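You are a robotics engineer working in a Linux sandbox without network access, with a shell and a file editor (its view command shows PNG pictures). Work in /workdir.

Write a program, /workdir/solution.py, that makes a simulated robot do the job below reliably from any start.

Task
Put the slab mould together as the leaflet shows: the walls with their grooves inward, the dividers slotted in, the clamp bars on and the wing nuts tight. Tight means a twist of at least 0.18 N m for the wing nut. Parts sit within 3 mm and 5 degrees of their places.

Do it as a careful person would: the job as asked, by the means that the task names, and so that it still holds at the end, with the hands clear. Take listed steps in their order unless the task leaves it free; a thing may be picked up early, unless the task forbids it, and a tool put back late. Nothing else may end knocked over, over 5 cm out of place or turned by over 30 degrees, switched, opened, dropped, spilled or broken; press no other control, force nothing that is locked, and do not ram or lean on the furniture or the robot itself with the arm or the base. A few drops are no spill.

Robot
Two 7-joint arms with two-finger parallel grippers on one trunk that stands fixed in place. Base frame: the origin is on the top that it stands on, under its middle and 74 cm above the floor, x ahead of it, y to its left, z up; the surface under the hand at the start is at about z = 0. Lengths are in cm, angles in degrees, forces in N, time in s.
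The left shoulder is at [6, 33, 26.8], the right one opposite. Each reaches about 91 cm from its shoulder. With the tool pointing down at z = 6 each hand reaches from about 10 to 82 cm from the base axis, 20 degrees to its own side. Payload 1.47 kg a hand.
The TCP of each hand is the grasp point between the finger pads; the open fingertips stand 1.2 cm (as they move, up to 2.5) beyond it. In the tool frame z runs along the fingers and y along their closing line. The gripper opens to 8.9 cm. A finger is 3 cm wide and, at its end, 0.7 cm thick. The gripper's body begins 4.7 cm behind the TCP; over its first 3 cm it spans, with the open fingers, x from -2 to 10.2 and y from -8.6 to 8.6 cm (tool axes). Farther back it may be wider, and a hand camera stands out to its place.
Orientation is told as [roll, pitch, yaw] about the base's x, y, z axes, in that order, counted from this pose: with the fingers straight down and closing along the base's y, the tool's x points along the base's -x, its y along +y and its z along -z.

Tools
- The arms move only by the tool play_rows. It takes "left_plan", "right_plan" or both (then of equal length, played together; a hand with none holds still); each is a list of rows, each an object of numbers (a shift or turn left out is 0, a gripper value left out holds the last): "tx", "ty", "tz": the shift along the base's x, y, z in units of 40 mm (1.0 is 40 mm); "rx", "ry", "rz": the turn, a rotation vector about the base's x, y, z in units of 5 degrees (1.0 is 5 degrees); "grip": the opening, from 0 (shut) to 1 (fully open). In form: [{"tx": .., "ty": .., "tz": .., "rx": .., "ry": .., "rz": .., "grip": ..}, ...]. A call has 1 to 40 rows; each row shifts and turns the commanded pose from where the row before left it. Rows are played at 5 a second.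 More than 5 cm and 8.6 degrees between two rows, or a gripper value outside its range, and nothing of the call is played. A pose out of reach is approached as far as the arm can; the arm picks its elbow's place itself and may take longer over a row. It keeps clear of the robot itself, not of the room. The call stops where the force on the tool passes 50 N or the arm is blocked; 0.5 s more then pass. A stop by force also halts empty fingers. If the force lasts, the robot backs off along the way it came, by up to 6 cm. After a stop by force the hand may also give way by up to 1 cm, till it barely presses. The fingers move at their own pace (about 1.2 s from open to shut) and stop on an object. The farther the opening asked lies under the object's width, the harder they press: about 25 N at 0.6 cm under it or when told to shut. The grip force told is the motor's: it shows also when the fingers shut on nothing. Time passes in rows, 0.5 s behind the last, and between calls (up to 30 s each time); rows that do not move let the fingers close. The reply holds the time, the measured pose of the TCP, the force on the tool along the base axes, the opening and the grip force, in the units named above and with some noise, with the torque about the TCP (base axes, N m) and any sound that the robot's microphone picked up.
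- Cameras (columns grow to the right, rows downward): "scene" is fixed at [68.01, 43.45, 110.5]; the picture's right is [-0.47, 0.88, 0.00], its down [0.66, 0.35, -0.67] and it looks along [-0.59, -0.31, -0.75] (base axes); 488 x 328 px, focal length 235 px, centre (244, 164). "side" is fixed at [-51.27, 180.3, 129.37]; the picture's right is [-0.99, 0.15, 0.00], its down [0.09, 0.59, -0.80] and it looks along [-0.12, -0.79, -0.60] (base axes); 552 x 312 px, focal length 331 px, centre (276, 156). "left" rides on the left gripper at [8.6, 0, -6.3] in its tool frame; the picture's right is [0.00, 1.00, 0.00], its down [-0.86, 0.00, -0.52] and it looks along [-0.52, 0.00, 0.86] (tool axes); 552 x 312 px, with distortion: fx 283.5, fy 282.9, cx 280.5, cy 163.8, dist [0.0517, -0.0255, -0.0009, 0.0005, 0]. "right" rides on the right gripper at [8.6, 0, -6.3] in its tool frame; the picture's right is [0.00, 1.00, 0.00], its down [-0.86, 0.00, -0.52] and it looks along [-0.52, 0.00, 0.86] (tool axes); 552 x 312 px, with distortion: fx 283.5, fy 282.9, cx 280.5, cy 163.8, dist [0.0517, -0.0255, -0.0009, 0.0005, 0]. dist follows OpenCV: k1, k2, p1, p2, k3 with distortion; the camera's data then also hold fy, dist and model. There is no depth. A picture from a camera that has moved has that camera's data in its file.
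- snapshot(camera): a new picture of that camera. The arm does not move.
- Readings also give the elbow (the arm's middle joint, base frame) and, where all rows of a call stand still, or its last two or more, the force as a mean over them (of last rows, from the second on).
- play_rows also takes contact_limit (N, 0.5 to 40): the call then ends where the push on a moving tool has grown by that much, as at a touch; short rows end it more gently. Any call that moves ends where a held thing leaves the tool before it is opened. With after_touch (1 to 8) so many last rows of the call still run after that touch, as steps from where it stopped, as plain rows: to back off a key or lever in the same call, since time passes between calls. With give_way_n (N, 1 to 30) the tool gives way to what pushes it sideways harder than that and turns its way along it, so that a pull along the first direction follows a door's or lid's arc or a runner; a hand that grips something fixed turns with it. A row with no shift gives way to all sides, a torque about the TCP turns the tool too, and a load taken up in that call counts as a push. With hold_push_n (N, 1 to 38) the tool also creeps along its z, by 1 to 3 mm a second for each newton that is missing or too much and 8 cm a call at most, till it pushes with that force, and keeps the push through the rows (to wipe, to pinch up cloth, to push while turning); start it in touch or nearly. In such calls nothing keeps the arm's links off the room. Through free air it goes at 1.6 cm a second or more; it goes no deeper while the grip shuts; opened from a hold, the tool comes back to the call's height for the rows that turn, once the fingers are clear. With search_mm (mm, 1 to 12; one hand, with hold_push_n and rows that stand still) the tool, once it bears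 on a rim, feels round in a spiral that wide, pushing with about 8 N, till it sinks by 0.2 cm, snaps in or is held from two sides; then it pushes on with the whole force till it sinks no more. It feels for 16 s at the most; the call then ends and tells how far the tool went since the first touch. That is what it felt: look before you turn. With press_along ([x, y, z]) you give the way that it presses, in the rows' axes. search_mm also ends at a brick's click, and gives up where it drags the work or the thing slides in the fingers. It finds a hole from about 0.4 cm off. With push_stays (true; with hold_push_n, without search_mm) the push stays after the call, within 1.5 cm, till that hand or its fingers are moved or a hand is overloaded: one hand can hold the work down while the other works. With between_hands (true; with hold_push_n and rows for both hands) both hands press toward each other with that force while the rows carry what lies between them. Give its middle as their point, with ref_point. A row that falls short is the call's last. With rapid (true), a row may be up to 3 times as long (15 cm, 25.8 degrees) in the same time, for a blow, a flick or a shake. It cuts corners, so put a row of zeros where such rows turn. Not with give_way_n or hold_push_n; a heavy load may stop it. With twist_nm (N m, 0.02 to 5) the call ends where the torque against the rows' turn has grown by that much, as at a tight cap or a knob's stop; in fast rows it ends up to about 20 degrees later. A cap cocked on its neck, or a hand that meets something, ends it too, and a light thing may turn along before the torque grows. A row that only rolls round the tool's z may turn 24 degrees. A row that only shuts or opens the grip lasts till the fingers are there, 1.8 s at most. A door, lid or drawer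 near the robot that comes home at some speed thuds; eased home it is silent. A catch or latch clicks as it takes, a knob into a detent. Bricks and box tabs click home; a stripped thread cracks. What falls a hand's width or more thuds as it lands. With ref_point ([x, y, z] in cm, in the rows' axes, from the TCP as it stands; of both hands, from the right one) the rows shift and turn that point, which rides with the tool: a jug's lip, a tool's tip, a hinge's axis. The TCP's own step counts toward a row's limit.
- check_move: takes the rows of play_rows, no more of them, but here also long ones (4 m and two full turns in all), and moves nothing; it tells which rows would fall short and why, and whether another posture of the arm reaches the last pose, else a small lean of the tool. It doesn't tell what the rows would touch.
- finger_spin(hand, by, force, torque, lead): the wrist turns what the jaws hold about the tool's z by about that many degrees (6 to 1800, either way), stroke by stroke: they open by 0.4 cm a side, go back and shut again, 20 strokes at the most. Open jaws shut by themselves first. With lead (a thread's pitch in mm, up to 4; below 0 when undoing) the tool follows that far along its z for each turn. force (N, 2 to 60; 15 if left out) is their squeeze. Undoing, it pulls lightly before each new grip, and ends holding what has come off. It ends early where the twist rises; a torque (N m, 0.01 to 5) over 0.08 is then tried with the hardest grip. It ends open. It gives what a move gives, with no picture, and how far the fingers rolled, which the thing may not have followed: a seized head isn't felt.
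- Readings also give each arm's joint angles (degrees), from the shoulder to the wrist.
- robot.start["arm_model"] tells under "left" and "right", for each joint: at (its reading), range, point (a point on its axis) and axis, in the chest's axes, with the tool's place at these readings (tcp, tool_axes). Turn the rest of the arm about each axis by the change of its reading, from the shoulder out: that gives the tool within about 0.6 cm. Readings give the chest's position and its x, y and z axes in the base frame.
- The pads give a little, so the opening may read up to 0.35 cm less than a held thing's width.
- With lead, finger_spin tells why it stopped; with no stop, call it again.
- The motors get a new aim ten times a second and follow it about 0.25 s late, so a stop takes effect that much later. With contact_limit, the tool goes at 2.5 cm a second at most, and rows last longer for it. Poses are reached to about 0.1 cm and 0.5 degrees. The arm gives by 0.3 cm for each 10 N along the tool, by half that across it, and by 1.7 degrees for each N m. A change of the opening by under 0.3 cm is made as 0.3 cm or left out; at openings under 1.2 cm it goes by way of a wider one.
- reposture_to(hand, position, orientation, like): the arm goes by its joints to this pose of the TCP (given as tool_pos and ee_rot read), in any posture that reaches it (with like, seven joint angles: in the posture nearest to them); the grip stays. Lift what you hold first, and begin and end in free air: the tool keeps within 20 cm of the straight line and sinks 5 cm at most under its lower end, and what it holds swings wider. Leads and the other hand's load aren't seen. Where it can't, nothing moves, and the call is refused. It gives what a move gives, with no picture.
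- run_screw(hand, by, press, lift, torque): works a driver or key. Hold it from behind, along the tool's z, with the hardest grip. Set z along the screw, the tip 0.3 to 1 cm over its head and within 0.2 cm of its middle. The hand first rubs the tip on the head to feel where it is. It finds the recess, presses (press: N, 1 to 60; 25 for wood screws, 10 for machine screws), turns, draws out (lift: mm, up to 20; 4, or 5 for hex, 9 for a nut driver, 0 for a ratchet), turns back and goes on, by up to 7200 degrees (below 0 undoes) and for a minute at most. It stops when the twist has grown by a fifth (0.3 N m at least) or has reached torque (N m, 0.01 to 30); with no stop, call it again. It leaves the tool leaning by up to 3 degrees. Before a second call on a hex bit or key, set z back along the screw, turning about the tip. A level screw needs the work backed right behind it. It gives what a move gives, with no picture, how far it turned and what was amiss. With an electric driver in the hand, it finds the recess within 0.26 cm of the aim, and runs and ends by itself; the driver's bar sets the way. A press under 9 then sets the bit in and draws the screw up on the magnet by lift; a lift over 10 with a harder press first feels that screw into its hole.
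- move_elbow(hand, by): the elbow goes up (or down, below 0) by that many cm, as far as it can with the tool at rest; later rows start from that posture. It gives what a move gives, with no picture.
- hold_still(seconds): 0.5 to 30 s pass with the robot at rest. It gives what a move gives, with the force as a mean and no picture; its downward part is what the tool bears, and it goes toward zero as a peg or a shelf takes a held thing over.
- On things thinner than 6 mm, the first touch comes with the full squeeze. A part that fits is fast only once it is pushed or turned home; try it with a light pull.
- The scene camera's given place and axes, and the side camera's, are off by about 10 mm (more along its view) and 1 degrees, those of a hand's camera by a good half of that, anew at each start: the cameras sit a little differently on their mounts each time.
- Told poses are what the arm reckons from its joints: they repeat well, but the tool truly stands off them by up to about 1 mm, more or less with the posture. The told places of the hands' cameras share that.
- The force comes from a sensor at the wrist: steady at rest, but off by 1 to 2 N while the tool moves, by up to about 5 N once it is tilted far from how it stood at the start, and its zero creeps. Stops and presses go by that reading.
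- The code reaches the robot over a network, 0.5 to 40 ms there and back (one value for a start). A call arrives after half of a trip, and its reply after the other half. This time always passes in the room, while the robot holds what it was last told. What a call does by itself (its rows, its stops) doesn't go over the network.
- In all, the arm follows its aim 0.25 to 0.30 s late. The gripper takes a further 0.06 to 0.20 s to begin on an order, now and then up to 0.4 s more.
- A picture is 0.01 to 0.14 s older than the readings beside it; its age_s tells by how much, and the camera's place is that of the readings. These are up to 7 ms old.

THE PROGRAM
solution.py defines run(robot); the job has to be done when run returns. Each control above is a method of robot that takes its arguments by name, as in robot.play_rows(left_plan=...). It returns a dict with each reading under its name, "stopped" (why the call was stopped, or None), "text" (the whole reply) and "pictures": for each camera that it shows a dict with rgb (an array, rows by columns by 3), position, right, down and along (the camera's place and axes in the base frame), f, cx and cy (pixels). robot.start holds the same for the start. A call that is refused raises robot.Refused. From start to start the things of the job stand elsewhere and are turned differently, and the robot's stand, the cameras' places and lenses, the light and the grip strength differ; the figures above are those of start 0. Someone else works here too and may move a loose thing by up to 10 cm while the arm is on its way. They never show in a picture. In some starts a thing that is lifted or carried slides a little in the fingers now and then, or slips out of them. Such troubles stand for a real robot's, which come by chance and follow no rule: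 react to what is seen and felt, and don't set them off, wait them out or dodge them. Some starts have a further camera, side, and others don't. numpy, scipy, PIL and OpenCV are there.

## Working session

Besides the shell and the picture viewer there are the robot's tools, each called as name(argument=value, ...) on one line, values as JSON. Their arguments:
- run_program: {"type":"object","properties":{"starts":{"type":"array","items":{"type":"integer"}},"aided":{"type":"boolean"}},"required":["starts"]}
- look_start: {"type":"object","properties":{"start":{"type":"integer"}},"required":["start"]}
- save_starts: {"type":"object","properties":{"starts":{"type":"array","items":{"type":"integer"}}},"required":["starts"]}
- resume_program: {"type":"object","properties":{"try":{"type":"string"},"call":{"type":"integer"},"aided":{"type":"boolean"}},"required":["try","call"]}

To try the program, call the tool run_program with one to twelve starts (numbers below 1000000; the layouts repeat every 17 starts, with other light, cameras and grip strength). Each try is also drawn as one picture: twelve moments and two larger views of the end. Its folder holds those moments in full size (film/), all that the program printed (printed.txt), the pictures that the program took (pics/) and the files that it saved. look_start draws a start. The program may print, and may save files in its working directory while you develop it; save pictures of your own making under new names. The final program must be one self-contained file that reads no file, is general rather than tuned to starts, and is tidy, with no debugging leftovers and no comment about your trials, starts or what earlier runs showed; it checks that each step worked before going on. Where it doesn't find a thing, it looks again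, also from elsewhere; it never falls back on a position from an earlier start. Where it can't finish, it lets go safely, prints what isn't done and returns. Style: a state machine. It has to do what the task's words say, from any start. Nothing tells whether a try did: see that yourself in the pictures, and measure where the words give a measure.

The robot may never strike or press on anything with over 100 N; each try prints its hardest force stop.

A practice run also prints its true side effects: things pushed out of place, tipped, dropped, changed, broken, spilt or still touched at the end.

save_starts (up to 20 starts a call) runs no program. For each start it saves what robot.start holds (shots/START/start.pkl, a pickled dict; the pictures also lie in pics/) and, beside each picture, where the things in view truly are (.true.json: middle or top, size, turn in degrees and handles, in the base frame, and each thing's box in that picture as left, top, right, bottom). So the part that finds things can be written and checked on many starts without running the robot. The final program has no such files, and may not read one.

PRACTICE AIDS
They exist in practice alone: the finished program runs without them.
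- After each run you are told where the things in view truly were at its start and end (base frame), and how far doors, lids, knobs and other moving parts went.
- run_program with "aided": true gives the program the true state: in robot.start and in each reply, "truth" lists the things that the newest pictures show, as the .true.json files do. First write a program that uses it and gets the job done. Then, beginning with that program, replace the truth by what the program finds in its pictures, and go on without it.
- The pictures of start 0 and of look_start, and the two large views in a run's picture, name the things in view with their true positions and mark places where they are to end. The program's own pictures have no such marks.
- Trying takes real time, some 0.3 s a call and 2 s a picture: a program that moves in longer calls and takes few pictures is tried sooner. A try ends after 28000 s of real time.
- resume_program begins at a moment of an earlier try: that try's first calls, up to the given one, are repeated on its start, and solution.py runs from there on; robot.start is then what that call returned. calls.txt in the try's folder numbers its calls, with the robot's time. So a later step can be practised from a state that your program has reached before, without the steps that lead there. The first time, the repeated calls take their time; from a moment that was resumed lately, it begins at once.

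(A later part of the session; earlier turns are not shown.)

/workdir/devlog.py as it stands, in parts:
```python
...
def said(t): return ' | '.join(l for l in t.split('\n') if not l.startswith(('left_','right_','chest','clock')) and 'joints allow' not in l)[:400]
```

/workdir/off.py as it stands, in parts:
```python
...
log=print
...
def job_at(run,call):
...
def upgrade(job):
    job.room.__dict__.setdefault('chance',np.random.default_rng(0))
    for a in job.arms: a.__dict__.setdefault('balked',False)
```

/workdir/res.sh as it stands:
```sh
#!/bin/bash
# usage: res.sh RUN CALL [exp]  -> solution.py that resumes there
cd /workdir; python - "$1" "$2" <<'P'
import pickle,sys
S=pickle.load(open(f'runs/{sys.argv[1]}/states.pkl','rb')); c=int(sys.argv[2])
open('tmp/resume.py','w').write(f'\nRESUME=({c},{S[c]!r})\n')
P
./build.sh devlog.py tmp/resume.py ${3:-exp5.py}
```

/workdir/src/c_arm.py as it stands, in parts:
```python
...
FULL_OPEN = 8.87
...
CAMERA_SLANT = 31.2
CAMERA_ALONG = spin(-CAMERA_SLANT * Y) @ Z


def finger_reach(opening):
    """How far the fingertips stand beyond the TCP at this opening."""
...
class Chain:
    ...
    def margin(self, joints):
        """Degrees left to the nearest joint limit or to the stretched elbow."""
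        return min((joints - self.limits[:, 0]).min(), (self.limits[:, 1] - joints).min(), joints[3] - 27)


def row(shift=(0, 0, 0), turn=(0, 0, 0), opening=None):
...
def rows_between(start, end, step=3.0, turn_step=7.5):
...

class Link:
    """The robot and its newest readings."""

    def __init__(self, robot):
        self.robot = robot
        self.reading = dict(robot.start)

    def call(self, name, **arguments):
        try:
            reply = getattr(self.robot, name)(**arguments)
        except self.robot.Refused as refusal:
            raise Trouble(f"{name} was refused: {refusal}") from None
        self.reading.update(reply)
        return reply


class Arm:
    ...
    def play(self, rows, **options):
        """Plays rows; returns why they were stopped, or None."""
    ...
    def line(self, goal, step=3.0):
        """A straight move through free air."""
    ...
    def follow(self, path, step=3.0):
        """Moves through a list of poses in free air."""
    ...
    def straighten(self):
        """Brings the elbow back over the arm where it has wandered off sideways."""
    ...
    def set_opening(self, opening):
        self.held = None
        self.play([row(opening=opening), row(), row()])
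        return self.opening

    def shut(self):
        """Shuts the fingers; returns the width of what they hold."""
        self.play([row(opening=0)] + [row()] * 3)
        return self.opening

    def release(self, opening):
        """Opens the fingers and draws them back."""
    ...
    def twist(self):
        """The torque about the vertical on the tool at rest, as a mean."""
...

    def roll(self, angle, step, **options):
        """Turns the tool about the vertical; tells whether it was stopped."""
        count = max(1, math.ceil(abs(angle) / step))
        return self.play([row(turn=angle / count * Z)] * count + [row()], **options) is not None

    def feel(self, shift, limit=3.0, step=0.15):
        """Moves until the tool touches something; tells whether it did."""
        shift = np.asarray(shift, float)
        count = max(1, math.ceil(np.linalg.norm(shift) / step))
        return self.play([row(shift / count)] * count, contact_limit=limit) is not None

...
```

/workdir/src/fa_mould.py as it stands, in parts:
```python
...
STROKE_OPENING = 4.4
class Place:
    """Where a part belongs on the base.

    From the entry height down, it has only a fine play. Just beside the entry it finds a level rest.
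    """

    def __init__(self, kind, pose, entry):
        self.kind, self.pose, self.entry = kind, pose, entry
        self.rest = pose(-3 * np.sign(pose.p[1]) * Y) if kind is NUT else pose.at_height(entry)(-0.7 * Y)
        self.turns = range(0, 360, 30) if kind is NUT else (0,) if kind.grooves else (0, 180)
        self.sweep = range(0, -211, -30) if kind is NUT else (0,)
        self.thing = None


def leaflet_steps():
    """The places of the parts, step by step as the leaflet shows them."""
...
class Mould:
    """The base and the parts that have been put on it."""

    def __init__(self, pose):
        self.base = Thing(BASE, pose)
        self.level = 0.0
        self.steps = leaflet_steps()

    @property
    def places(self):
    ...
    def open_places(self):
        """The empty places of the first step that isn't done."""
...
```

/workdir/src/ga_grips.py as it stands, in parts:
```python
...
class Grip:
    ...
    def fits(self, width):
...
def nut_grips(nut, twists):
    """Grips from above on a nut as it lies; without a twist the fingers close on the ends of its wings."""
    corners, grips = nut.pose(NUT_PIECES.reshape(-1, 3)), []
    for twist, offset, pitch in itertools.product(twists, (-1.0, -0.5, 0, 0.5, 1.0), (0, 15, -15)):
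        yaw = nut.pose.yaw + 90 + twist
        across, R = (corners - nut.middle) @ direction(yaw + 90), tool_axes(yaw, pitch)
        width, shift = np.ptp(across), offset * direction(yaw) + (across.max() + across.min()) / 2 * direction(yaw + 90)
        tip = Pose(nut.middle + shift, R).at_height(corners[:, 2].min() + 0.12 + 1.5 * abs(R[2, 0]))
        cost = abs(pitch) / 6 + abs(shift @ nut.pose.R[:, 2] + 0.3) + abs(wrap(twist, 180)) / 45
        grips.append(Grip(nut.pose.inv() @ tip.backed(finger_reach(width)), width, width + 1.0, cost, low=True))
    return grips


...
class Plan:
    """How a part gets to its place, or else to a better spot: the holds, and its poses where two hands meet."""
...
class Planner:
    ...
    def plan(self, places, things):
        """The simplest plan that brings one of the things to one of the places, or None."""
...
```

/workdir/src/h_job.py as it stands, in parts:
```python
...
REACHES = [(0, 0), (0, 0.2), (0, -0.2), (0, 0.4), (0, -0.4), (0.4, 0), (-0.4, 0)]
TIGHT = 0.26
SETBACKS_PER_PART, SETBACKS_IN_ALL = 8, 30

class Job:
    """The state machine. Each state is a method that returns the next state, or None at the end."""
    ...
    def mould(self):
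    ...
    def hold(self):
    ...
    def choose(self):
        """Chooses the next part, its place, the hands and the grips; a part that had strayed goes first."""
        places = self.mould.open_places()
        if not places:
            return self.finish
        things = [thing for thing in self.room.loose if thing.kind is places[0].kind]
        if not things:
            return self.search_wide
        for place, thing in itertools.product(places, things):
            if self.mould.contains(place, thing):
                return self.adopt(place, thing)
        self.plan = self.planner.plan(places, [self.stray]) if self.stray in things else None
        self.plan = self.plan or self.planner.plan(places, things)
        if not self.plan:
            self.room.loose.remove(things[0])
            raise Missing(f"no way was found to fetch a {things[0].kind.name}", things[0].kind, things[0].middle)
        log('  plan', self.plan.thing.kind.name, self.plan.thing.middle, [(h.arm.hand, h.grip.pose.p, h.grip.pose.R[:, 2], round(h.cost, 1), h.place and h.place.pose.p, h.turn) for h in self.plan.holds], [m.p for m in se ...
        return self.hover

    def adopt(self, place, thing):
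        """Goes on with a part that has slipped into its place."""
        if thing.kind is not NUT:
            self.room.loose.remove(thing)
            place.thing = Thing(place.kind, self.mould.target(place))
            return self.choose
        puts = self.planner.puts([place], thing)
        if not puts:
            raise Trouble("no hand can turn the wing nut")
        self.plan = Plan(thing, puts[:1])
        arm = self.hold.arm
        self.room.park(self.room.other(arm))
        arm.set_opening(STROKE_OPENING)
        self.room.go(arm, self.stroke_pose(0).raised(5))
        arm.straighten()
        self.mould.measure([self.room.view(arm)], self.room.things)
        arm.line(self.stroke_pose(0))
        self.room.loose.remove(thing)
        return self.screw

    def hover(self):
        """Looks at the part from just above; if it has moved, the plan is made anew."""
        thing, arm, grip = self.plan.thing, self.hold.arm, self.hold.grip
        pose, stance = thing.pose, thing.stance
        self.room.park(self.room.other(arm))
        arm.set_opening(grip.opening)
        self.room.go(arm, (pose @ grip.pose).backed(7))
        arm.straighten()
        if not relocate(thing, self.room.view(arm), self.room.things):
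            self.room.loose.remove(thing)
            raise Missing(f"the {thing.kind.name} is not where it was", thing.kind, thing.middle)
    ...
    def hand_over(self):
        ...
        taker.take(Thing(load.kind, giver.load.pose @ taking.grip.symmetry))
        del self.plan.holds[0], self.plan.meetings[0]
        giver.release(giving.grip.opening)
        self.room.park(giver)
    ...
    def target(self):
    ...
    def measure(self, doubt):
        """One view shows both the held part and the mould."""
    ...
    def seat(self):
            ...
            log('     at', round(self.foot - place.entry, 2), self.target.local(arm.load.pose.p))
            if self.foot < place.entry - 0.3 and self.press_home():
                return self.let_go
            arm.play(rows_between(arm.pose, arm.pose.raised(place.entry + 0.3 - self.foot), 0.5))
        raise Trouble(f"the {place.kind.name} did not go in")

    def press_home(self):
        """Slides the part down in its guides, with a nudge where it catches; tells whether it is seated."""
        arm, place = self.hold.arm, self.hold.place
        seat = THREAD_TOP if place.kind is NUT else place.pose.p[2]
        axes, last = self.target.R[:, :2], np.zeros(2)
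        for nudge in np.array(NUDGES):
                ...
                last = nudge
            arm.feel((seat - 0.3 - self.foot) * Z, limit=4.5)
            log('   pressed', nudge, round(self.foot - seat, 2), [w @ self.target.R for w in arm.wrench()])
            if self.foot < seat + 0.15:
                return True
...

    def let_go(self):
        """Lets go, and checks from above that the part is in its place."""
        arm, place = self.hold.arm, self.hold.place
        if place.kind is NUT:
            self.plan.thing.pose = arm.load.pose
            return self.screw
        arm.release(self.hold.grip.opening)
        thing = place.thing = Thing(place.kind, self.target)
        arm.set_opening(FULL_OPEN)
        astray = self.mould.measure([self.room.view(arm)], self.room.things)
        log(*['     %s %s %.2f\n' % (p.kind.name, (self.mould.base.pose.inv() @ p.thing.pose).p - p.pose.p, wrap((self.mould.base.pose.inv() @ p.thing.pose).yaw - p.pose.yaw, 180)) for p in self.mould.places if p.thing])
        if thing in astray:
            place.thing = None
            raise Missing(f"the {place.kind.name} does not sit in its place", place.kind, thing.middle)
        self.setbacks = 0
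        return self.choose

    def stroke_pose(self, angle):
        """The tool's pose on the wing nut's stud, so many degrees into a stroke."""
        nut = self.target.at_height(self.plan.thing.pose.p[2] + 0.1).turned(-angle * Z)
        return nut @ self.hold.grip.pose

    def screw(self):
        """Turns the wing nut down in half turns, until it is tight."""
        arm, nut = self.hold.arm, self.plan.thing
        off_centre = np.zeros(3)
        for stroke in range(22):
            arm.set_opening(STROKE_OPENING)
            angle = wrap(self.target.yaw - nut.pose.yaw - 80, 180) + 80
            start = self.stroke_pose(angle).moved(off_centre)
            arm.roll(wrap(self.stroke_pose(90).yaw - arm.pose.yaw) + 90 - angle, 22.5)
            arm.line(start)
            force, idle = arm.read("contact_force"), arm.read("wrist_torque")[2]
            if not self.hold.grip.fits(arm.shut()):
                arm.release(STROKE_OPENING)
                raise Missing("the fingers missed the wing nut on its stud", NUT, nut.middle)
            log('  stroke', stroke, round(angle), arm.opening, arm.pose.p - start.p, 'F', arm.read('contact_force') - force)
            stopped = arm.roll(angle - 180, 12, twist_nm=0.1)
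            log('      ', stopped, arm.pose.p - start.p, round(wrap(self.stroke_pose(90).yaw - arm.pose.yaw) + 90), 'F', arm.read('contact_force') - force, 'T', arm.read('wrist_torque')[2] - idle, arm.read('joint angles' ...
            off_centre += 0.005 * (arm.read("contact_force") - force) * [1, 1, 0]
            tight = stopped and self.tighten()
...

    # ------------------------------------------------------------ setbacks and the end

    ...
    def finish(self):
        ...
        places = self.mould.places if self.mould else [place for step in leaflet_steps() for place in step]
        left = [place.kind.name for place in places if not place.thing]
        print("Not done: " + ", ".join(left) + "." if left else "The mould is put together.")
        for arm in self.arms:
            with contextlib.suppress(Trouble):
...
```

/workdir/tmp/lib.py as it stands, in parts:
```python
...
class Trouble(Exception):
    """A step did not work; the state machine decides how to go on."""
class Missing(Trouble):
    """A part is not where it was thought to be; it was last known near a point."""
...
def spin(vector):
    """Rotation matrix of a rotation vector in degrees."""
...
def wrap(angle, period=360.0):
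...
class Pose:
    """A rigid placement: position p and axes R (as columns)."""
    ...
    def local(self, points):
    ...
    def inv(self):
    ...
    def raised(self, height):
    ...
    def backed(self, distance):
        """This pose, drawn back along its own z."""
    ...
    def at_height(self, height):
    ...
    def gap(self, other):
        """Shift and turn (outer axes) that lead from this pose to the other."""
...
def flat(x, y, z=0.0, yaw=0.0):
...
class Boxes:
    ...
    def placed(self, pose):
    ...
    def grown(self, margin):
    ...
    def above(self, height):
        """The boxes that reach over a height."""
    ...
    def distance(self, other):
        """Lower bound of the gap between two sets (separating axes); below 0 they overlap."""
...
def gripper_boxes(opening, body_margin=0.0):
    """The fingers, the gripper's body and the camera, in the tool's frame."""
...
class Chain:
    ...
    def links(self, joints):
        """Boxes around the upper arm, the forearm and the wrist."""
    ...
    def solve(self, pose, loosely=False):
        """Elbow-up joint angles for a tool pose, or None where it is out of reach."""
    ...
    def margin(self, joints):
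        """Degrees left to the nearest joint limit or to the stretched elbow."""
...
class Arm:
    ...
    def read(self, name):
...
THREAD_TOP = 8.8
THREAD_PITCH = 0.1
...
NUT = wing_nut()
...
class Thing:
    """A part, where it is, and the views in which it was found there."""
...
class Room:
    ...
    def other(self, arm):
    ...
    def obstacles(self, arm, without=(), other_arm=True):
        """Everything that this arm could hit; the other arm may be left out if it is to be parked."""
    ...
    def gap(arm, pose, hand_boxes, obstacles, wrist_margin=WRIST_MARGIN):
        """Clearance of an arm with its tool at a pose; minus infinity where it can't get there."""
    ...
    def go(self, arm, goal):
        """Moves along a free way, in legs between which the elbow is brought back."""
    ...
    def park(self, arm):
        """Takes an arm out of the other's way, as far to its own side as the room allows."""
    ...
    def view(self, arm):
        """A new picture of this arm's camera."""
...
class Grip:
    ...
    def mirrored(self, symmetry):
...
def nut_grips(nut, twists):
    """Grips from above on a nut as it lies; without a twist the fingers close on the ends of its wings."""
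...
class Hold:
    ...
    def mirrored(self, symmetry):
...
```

View /workdir/tmp/m1.png

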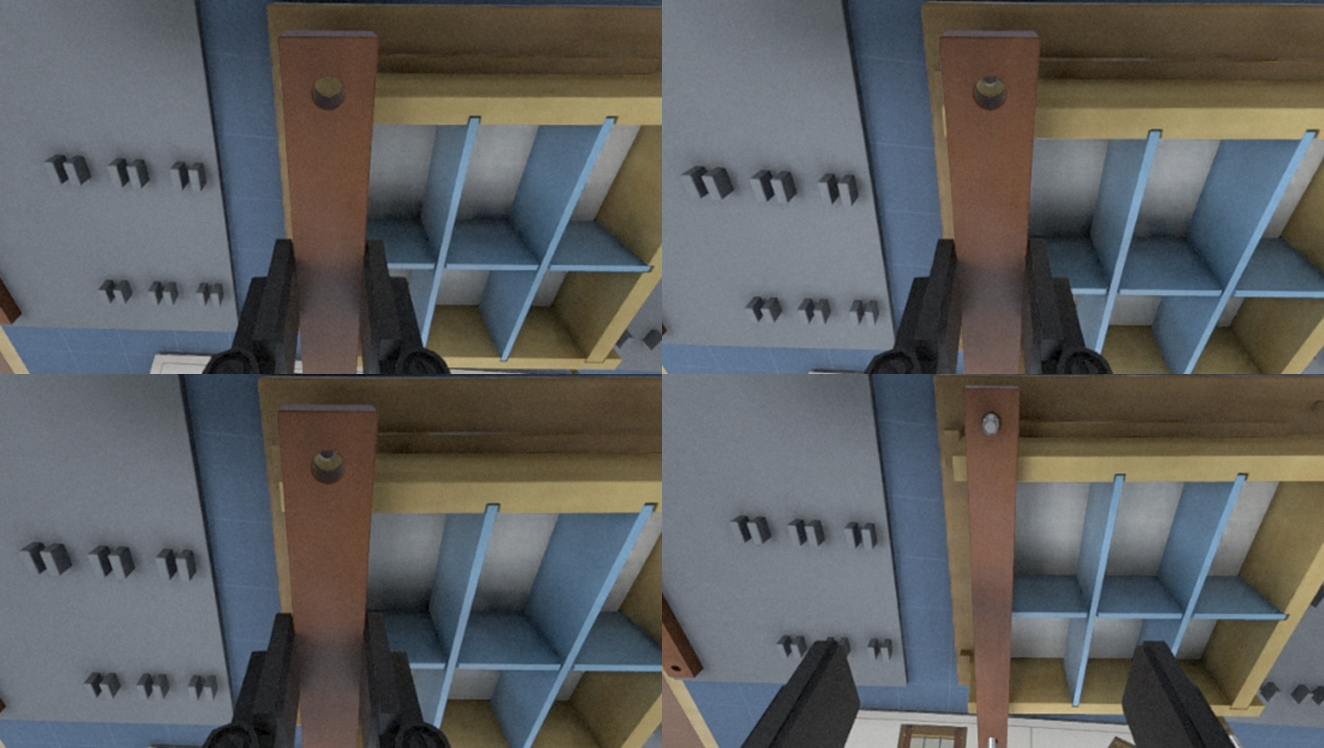

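```bash
cd /workdir
cat > t17.py <<'P'
exec(open('off.py').read())
from collections import Counter
job=job_at('018_start2',690); pl=job.planner; room=job.room
print(job.arms[0].chain.limits.T, job.arms[0].chain.points)
nuts=room.loose+[Thing(NUT,Pose((19.85,36.77,.66),spin(-61*Z)@spin(115*X)).backed(1.05))]
for nut in nuts:
  for arm in job.arms:
    why=Counter(); best=[]
    for g in nut_grips(nut,range(0,360,30)):
        pose=nut.pose@g.pose; hand=gripper_boxes(g.opening,.7); obs=room.obstacles(arm,[nut],False)
        j=arm.chain.solve(pose,True)
        if j is None: why['ik']+=1; continue
        m=arm.chain.margin(j); h=hand.placed(pose).distance(obs); p=hand.placed(pose).distance(arm.pedestal.grown(.7)); l=arm.chain.links(j).distance(obs)+1
        why[('margin ' if m<10 else '')+('hand ' if h<.1 else '')+('ped ' if p<.1 else '')+('links' if l<.1 else '')]+=1
        best.append((round(min(m/10-1,h,p,l),1),j.round(0),np.round([m,h,p,l],1)))
    print(nut.middle,arm.hand,dict(why))
    for b in sorted(best,key=lambda b:-b[0])[:3]: print('     ',b)
P
python t17.py
```

```text
[[-175. -116. -175.   -3. -175.  -95. -175.]
 [ 175.  118.  175.  181.  175.  178.  175.]] [[ 5.987 33.002 26.8  ]
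 [ 5.987 33.002 26.8  ]
 [ 1.812 45.711 52.87 ]
 [ 6.253 43.553 54.64 ]
 [35.71  24.444 53.97 ]
 [35.71  24.444 53.97 ]
 [41.762 19.897 44.25 ]]
[ 9.923 15.6    0.515] left {'margin ped ': 24, 'ik': 20, 'margin ': 120, 'margin hand ': 16}
      (np.float64(-0.0), array([ 81., -16.,   0., 171.,  -5.,  39.,  -8.]), array([9.6, 0.3, 7.3, 0.9]))
      (np.float64(-0.1), array([ 81., -17.,   0., 172.,  -5.,  40.,  -8.]), array([8.7, 0.3, 6.8, 1.3]))
      (np.float64(-0.2), array([ 81., -18.,   0., 173.,  -5.,  40.,  -8.]), array([7.8, 0.3, 6.4, 1.8]))
[ 9.923 15.6    0.515] right {'hand links': 142, 'links': 15, '': 4, 'margin hand links': 10, 'margin links': 5, 'hand ': 4}
      (0.3, array([ 82.,  20.,   0., 130.,  31.,  27., -92.]), array([51.4,  0.3, 26.4,  0.7]))
      (0.3, array([ 81.,  20.,   0., 130.,  31.,  27., -93.]), array([51. ,  0.3, 26.4,  1.1]))
      (0.3, array([ 81.,  20.,   0., 130.,  31.,  27., -93.]), array([50.6,  0.3, 26.4,  1.6]))
[ 3.389 19.729  0.718] left {'margin ped ': 105, 'ik': 56, 'margin ': 17, 'margin hand ': 2}
      (np.float64(-0.9), array([108., -29.,   0., 180.,  -6.,  43., -12.]), array([1.1, 0.5, 4. , 3.5]))
      (-0.9, array([100., -28.,   0., 179.,   2.,  44.,   3.]), array([ 1.9, -0.9,  3.7,  2.7]))
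      (np.float64(-0.9), array([100., -29.,   0., 180.,   2.,  44.,   3.]), array([ 0.9, -0.4,  3.2,  3.2]))
[ 3.389 19.729  0.718] right {'hand links': 169, 'links': 1, 'margin hand links': 10}
      (-4.2, array([ 90.,  25.,   0., 122.,  28.,  27., -79.]), array([58.7, -4.2, 27.7, -4.1]))
      (-4.2, array([ 90.,  25.,   0., 123.,  28.,  27., -80.]), array([58.1, -4.2, 27.5, -4. ]))
      (-4.2, array([ 90.,  24.,   0., 123.,  29.,  26., -81.]), array([57.5, -4.2, 27.5, -3.8]))
[19.85 36.77  0.66] left {'margin ped ': 113, 'ik': 40, 'margin ': 27}
      (np.float64(-0.7), array([-10., -26.,   0., 178.,  -4.,  42.,  -8.]), array([ 3. ,  0.5,  5.2, 10.9]))
      (np.float64(-0.7), array([-19., -25.,   0., 178.,   4.,  42.,   7.]), array([ 3.2,  0.5,  4.2, 10.7]))
      (np.float64(-0.8), array([-10., -27.,   0., 179.,  -4.,  43.,  -8.]), array([ 2.1,  0.5,  4.8, 10.9]))
[19.85 36.77  0.66] right {'hand links': 107, 'ik': 56, 'margin hand links': 16, 'margin links': 1}
      (-1.8, array([74., 59.,  0., 62., 17., 57., 95.]), array([34.9, -1.3, 50.4, -1.8]))
      (-1.8, array([ 74.,  59.,   0.,  62.,  17.,  57., -85.]), array([35. , -1.3, 50.4, -1.8]))
      (-2.2, array([74., 79.,  0., 24., 15., 82., 72.]), array([-3.1,  0.5, 52.1, -2.2]))
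```

```bash
cd /workdir && python - <<'P'
s=open('src/c_arm.py').read()
s=s.replace('''        return min((joints - self.limits[:, 0]).min(), (self.limits[:, 1] - joints).min(), joints[3] - 27)
''','''        above = (self.limits[:, 1] - joints) * FOLDING
        return min((joints - self.limits[:, 0]).min(), above.min(), joints[3] - 27)
''')
s=s.replace('''"""Degrees left to the nearest joint limit or to the stretched elbow."""''','''"""Degrees left to the nearest joint limit or to the stretched elbow; a folded elbow needs less room."""''')
s=s.replace('''CAMERA_ALONG = spin(-CAMERA_SLANT * Y) @ Z
''','''CAMERA_ALONG = spin(-CAMERA_SLANT * Y) @ Z
FOLDING = np.array([1, 1, 1, 3.5, 1, 1, 1])
''')
s=s.replace('''class Link:''','''def roll_rows(angle, step):
    """Rows that turn the tool about the vertical."""
    count = max(1, math.ceil(abs(angle) / step))
    return [row(turn=angle / count * Z)] * count


class Link:''')
a=s.index('    def roll(self, angle'); b=s.index('    def feel(self')
s=s[:a]+s[b:]
s=s.replace('''    def shut(self):
        """Shuts the fingers; returns the width of what they hold."""
        self.play([row(opening=0)] + [row()] * 3)
''','''    def shut(self):
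        """Shuts the fingers; returns the width of what they hold."""
        self.play([row(opening=0), row()])
''')
s=s.replace("self.play([row(opening=opening), row(), row()])","self.play([row(opening=opening), row()])")
open('src/c_arm.py','w').write(s)

s=open('src/ga_grips.py').read()
s=s.replace("(-1.0, -0.5, 0, 0.5, 1.0), (0, 15, -15)):","(-1.0, -0.5, 0, 0.5, 1.0), (0, 15, -15, 25, -25)):")
open('src/ga_grips.py','w').write(s)

s=open('src/h_job.py').read()
a=s.index('    def let_go(self):'); b=s.index('    # ------------------------------------------------------------ setbacks and the end')
s=s[:a]+'''    def let_go(self):
        """Lets go, presses the part's far end down, and checks from above that the part is in its place."""
        arm, place, grip = self.hold.arm, self.hold.place, self.hold.grip
        thing = Thing(place.kind, self.target)
        arm.set_opening(grip.opening)
        arm.line(arm.pose.raised(5))
        far = -np.sign(grip.pose.p[0]) * place.kind.length
        if abs(self.press(thing, far * np.array([0.3, 0.15, 0]), 12)) > 0.3:
            raise Missing(f"the {place.kind.name} is not down in its place", place.kind, thing.middle)
        place.thing = thing
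        arm.line((thing.pose @ grip.pose).backed(7))
        arm.set_opening(FULL_OPEN)
        astray = self.mould.measure([self.room.view(arm)], self.room.things)
        log(*['     %s %s %.2f\\n' % (p.kind.name, (self.mould.base.pose.inv() @ p.thing.pose).p - p.pose.p, wrap((self.mould.base.pose.inv() @ p.thing.pose).yaw - p.pose.yaw, 180)) for p in self.mould.places if p.thing])
        if thing in astray:
            place.thing = None
            raise Missing(f"the {place.kind.name} does not sit in its place", place.kind, thing.middle)
        self.setbacks = 0
        return self.choose

    def press(self, thing, spots, force):
        """Presses on a part with shut fingers, at the first spot in reach; returns by how much it stands too high."""
        arm, start = self.hold.arm, self.hold.arm.pose
        tips = [Pose(thing.pose((spot, 0, thing.kind.height)), start.R) for spot in spots]
        tools = [tip.backed(finger_reach(0)).raised(1.5 * abs(start.R[2, 0])) for tip in tips]
        hand, obstacles = gripper_boxes(0), self.room.obstacles(arm)
        tool = next((tool for tool in tools if self.room.gap(arm, tool.raised(1), hand, obstacles, 4) > 0.5), tools[-1])
        arm.shut()
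        arm.follow([tool.at_height(start.p[2]), tool.raised(1.6)])
        arm.feel(-2.4 * Z, limit=force, step=0.2)
        excess = arm.pose.p[2] - tool.p[2]
        log('  press', thing.kind.name, thing.pose.local(tool.p), round(excess, 3), arm.read('contact_force'))
        arm.line(tool.at_height(start.p[2]))
        return excess

    # ------------------------------------------------------------ the wing nuts

    def reach_nut(self, place, nut):
        """Brings open fingers down round a wing nut that is on its stud."""
        puts = self.planner.puts([place], nut)
        if not puts:
            raise Trouble("no hand can turn the wing nut")
        self.plan = Plan(nut, puts[:1])
        arm = self.hold.arm
        self.room.park(self.room.other(arm))
        arm.set_opening(STROKE_OPENING)
        self.room.go(arm, self.stroke_pose.raised(4))
        arm.straighten()
        self.mould.measure([self.room.view(arm)], self.room.things)
        arm.line(self.stroke_pose.raised(1.5))
        if arm.feel(self.stroke_pose.p - arm.pose.p, step=0.3):
            raise Trouble("the fingers met something at the wing nut")

    def swept(self, yaw):
        """How many degrees into a stroke a wing nut's yaw lies."""
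        return wrap(self.target.yaw - yaw - 100) + 100

    @property
    def stroke_pose(self):
        """The tool's pose on the wing nut, as early in a stroke as its wings allow."""
        nut = self.plan.thing.pose
        angle = wrap(self.swept(nut.yaw) - 80, 180) + 80
        return self.target.at_height(nut.p[2] + 0.1).turned(-angle * Z) @ self.hold.grip.pose

    def regrip(self):
        """Opens the fingers, rolls back and takes the wings anew; returns the degrees left in this stroke."""
        arm, start = self.hold.arm, self.stroke_pose
        angle = self.swept(start.yaw + 180)
        arm.held = None
        arm.play([row(opening=STROKE_OPENING)] + roll_rows(self.swept(arm.pose.yaw + 180) - angle, 22.5))
        arm.play(rows_between(arm.pose, start) + [row(opening=0)])
        log('  regrip', round(angle), arm.opening, arm.pose.gap(start), arm.read('contact_force'), arm.link.reading['clock'])
        if not self.hold.grip.fits(arm.opening):
            raise Trouble("the fingers missed the wing nut on its stud")
        return 195 - angle

    def turn_nut(self, angle, step, twist):
        """Screws the wing nut on by an angle; tells whether a twist ended that early."""
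        arm, nut = self.hold.arm, self.plan.thing
        before = self.swept(arm.pose.yaw + 180)
        stopped = arm.play(roll_rows(-angle, step), twist_nm=twist)
        turned = self.swept(arm.pose.yaw + 180) - before
        nut.pose = flat(*self.target.p[:2], nut.pose.p[2] - THREAD_PITCH * turned / 360, arm.pose.yaw + 180)
        log('   turned', round(turned, 1), bool(stopped), 'z %.3f' % (nut.pose.p[2] - self.target.p[2]), arm.read('contact_force'), arm.read('wrist_torque'), arm.opening, arm.link.reading.get('sound'))
        return stopped is not None

    def run_down(self):
        """Spins the wing nut down to just over the bar, for one tight nut alone would tip the bar up."""
        arm, nut, place = self.hold.arm, self.plan.thing, self.hold.place
        for _ in range(16):
            left = (nut.pose.p[2] - self.target.p[2]) / THREAD_PITCH * 360 - SLACK
            if left < 10 or self.turn_nut(min(left, 180, self.regrip()), 22.5, 0.15):
                break
        arm.set_opening(STROKE_OPENING)
        arm.line(arm.pose.raised(3))
        if abs(self.press(Thing(NUT, nut.pose.at_height(self.target.p[2])), [0], 3)) > 0.3:
            raise Missing("the wing nut has not gone down its stud", NUT, nut.middle)
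        place.thing, self.setbacks = nut, 0
        return self.choose

    def tighten(self):
        """Turns the next wing nut on slowly, until it bears the twist that counts as tight."""
        place = self.mould.untried[0]
        self.reach_nut(place, place.thing)
        arm = self.hold.arm
        idle = arm.twist()
        for _ in range(6):
            if self.turn_nut(self.regrip(), 3.0, 0.15) and self.bears(idle + TIGHT):
                arm.release(STROKE_OPENING)
                del self.mould.untried[0]
                self.setbacks = 0
                return self.choose
        arm.release(STROKE_OPENING)
        raise Trouble("the wing nut does not get tight")

    def bears(self, twist):
        """Whether the wing nut, turned on by a few degrees at most, bears a twist at rest."""
        for _ in range(3):
            missing = twist - self.hold.arm.twist()
            log('    twist', round(TIGHT - missing, 3), round(twist - TIGHT, 3))
            if missing < 0:
                return True
            self.turn_nut(5, 0.7, missing + 0.03)
        return self.hold.arm.twist() > twist

'''+s[b:]
a=s.index('        puts = self.planner.puts([place], thing)'); b=s.index('    def hover(self)')
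s=s[:a]+'''        thing.pose = thing.pose.at_height(self.mould.base.pose.p[2] + THREAD_TOP)
        self.reach_nut(place, thing)
        self.room.loose.remove(thing)
        return self.run_down

'''+s[b:]
s=s.replace('''        if not places:
            return self.finish
''','''        if not places:
            return self.tighten if self.mould.untried else self.finish
''')
s=s.replace('''            if self.foot < place.entry - 0.3 and self.press_home():
                return self.let_go
''','''            if self.foot < place.entry - 0.3 and self.press_home():
                self.plan.thing.pose = self.target.at_height(self.mould.base.pose.p[2] + place.home)
                return self.run_down if place.kind is NUT else self.let_go
''')
s=s.replace('''        seat = THREAD_TOP if place.kind is NUT else place.pose.p[2]
''','')
s=s.replace("arm.feel((seat - 0.3 - self.foot) * Z, limit=4.5)","arm.feel((place.home - 0.3 - self.foot) * Z, limit=4.5)")
s=s.replace("round(self.foot - seat, 2)","round(self.foot - place.home, 2)").replace("if self.foot < seat + 0.15:","if self.foot < place.home + 0.15:")
s=s.replace("TIGHT = 0.26\n","TIGHT = 0.26  # N m\nSLACK = 90  # degrees by which a wing nut first stays short of the bar\n")
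s=s.replace('''        left = [place.kind.name for place in places if not place.thing]
''','''        left = [place.kind.name for place in places if not place.thing]
        left += ["tightening the wing nuts"] if not self.mould or self.mould.untried else []
''')
open('src/h_job.py','w').write(s)

s=open('src/fa_mould.py').read()
s=s.replace('''    From the entry height down, it has only a fine play. Just beside the entry it finds a level rest.
''','''    From the entry height down to its home, it has only a fine play. Just beside the entry it finds a level rest.
''')
s=s.replace('''        self.rest = pose(''','''        self.home = THREAD_TOP if kind is NUT else pose.p[2]
        self.rest = pose(''')
s=s.replace('''        self.steps = leaflet_steps()
''','''        self.steps = leaflet_steps()
        self.untried = [self.steps[-1][corner] for corner in (0, 3, 1, 2)] * 2
''')
s=s.replace('''"""The base and the parts that have been put on it."""''','''"""The base and the parts that have been put on it. Each wing nut is tried for tightness twice, crosswise."""''')
open('src/fa_mould.py','w').write(s)
for f in ('off.py','devlog.py'):
    s=open(f).read()
    s=s.replace("    for a in job.arms: a.__dict__.setdefault('balked',False)\n","""    for a in job.arms: a.__dict__.setdefault('balked',False)
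    m=job.room.mould
    if m:
        m.__dict__.setdefault('untried',[m.steps[-1][c] for c in (0,3,1,2)]*2)
        for p in m.places: p.home=THREAD_TOP if p.kind is NUT else p.pose.p[2]
""")
    open(f,'w').write(s)
P
./build.sh devlog.py exp5.py; cat > t17.py <<'P'
exec(open('off.py').read())
job=job_at('018_start2',690); pl=job.planner; room=job.room
room.loose+=[Thing(NUT,Pose((19.85,36.77,.66),spin(-61*Z)@spin(115*X)).backed(1.05))]
for nut in room.loose:
    t0=time.time(); p=pl.plan(job.mould.open_places(),[nut]); print(nut.middle,time.time()-t0)
    if p: print('   ',[(h.arm.hand,round(h.cost,1),(nut.pose@h.grip.pose).R[:,2],round(h.grip.width,2)) for h in p.holds],[m.p for m in p.meetings],p.spot and p.spot.p)
P
python t17.py
```

```text
[ 9.923 15.6    0.515] 6.0413689613342285
    [('left', np.float64(5.2), array([ 0.016,  0.258, -0.966]), np.float64(3.62))] [] [36.341 18.325  2.026]
[ 3.389 19.729  0.718] 5.377174139022827
    [('left', np.float64(8.4), array([ 0.382,  0.18 , -0.906]), np.float64(3.65))] [] [25.122 16.976  1.896]
[19.85 36.77  0.66] 1.1898715496063232
    [('left', np.float64(7.4), array([-0.226, -0.125, -0.966]), np.float64(3.52)), ('right', np.float64(0.3), array([0.793, 0.439, 0.423]), 0.37)] [array([32.   , 28.782,  9.865])] None
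```

```bash
cd /workdir && python - <<'P'
s=open('src/h_job.py').read()
s=s.replace('''        del self.plan.holds[0], self.plan.meetings[0]
''','''        taking.grip = taking.grip.mirrored(taking.grip.symmetry)
        del self.plan.holds[0], self.plan.meetings[0]
''')
s=s.replace('''            raise Trouble("the fingers missed the wing nut on its stud")
''','''            arm.release(STROKE_OPENING)
            self.hold.place.thing = None
            raise Missing("the fingers missed the wing nut on its stud", NUT, start.p)
''')
s=s.replace('''        thing.pose = thing.pose.at_height(self.mould.base.pose.p[2] + THREAD_TOP)
        self.reach_nut(place, thing)
        self.room.loose.remove(thing)
        return self.run_down
''','''        thing.pose = flat(*self.mould.target(place).p[:2], self.mould.base.pose.p[2] + THREAD_TOP, thing.pose.yaw)
        self.reach_nut(place, thing)
        self.room.loose.remove(thing)
        thing.pose = self.target.at_height(self.target.p[2] + self.nut_gap() - 0.1).turned(-self.swept(thing.pose.yaw) * Z)
        self.hold.arm.set_opening(STROKE_OPENING)
        return self.run_down
''')
s=s.replace('''        arm.set_opening(STROKE_OPENING)
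        arm.line(arm.pose.raised(3))
        if abs(self.press(Thing(NUT, nut.pose.at_height(self.target.p[2])), [0], 3)) > 0.3:
''','''        if abs(self.nut_gap()) > 0.3:
''')
s=s.replace('''    def run_down(self):''','''    def nut_gap(self):
        """How far the wing nut is over the bar, as a touch on its wings tells."""
        arm = self.hold.arm
        arm.set_opening(STROKE_OPENING)
        arm.line(arm.pose.raised(3))
        return self.press(Thing(NUT, self.target), [0], 3)

    def run_down(self):''')
s=s.replace("        arm, nut, place = self.hold.arm, self.plan.thing, self.hold.place\n        for _ in range(16)","        nut, place = self.plan.thing, self.hold.place\n        for _ in range(16)")
open('src/h_job.py','w').write(s)
P
cat > exp8.py <<'P'

_fin=Job.finish
def finish(self):
    try:
        if not self.mould.untried:
            place=self.mould.steps[-1][0]; self.reach_nut(place,place.thing); arm=self.hold.arm
            idle=arm.twist(); left=self.regrip()
            for i in range(14):
                self.turn_nut(3,1.0,4); log('  OVER',round(arm.twist()-idle,3),said(arm.link.reading['text']))
            arm.release(STROKE_OPENING)
    except Trouble: pass
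    return _fin(self)
Job.finish=finish
P
cat exp5.py exp8.py > tmp/e.py; ./res.sh 015_start2 477 tmp/e.py
```

```text
(no output)
```

resume_program(try="015_start2", call=477)

```text
start 2: the program ran to its end; ended at 3681 s after 2061 calls; force stops 0; side effects: none; picture: runs/019_start2/film.png
truly, at the start (base frame, cm): slab mould base middle [29.5, -2.3, 4.7], turned -85.0 degrees; long wall middle [35.9, 20.0, 3.3], turned -180.0 degrees; short wall middle [35.9, 30.0, 3.3], turned -180.0 degrees; one-slot divider middle [34.3, -24.2, 3.0], turned -177.0 degrees; clamp bar middle [31.7, -32.9, 1.4], turned -177.0 degrees; long wall middle [35.9, 15.0, 3.3], turned -180.0 degrees; short wall middle [35.9, 25.0, 3.3], turned -180.0 degrees; one-slot divider middle [34.5, -27.9, 3.0], turned -177.0 degrees; clamp bar middle [31.9, -38.1, 1.4], turned -177.0 degrees; two-slot divider middle [34.2, -20.5, 3.0], turned -177.0 degrees; wing nut middle [43.5, 36.3, 0.6], turned 83.0 degrees; leaflet middle [58.8, -5.3, 13.3], turned -89.0 degrees; parts holder middle [32.9, 22.5, 1.0], turned -90.0 degrees; parts holder middle [31.6, -29.6, 1.0], turned -87.0 degrees; soap blackberry middle [42.4, -46.0, 1.4], turned -90.0 degrees; green cake slice middle [33.1, -48.6, 3.1], turned 90.0 degrees
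truly, at the end (base frame, cm): slab mould base middle [29.5, -1.9, 4.7], turned -84.0 degrees; long wall middle [20.7, -2.8, 4.5], turned -84.0 degrees; short wall middle [30.5, -10.8, 4.5], turned 6.0 degrees; one-slot divider middle [29.8, -4.7, 4.8], turned 6.0 degrees; clamp bar middle [30.5, -10.7, 7.6], turned -174.0 degrees; long wall middle [38.3, -0.9, 4.5], turned 96.0 degrees; short wall middle [28.6, 7.1, 4.5], turned -174.0 degrees; one-slot divider middle [29.3, 1.0, 4.8], turned 6.0 degrees; clamp bar middle [28.7, 7.1, 7.6], turned -174.0 degrees; two-slot divider middle [29.6, -1.8, 4.8], turned -84.0 degrees; wing nut middle [39.5, 8.2, 9.3], turned 95.0 degrees; wing nut middle [41.4, -9.7, 9.2], turned 172.0 degrees; green cake slice middle [23.4, -58.4, 3.1], turned -90.0 degrees; pink cake slice middle [23.4, -48.6, 3.1], turned 90.0 degrees; cake stand middle [29.4, -77.0, 2.6], turned -90.0 degrees; pink cake slice middle [33.1, -58.4, 3.1], turned -90.0 degrees
truly, parts that move: window handle turns from 0 (shut) to 90 (open) degrees: 0 at the start, 0 to 0 on the way, 0 at the end
Setback: the fingers missed the wing nut.
Setback: the wing nut is not where it was.
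Setback: the wing nut is not where it was.
Setback: the fingers missed the wing nut.
Setback: no way was found to fetch a wing nut.
Setback: the wing nut is not where it was.
Setback: the fingers missed the wing nut.
Setback: the wing nut is not where it was.
Setback: the wing nut is not where it was.
Setback: the wing nut does not get tight.
Setback: the wing nut does not get tight.
Setback: the wing nut does not get tight.
Setback: the wing nut does not get tight.
Setback: the wing nut does not get tight.
Setback: the wing nut does not get tight.
Setback: the wing nut does not get tight.
Setback: the wing nut does not get tight.
Setback: the wing nut does not get tight.
Not done: tightening the wing nuts.
```

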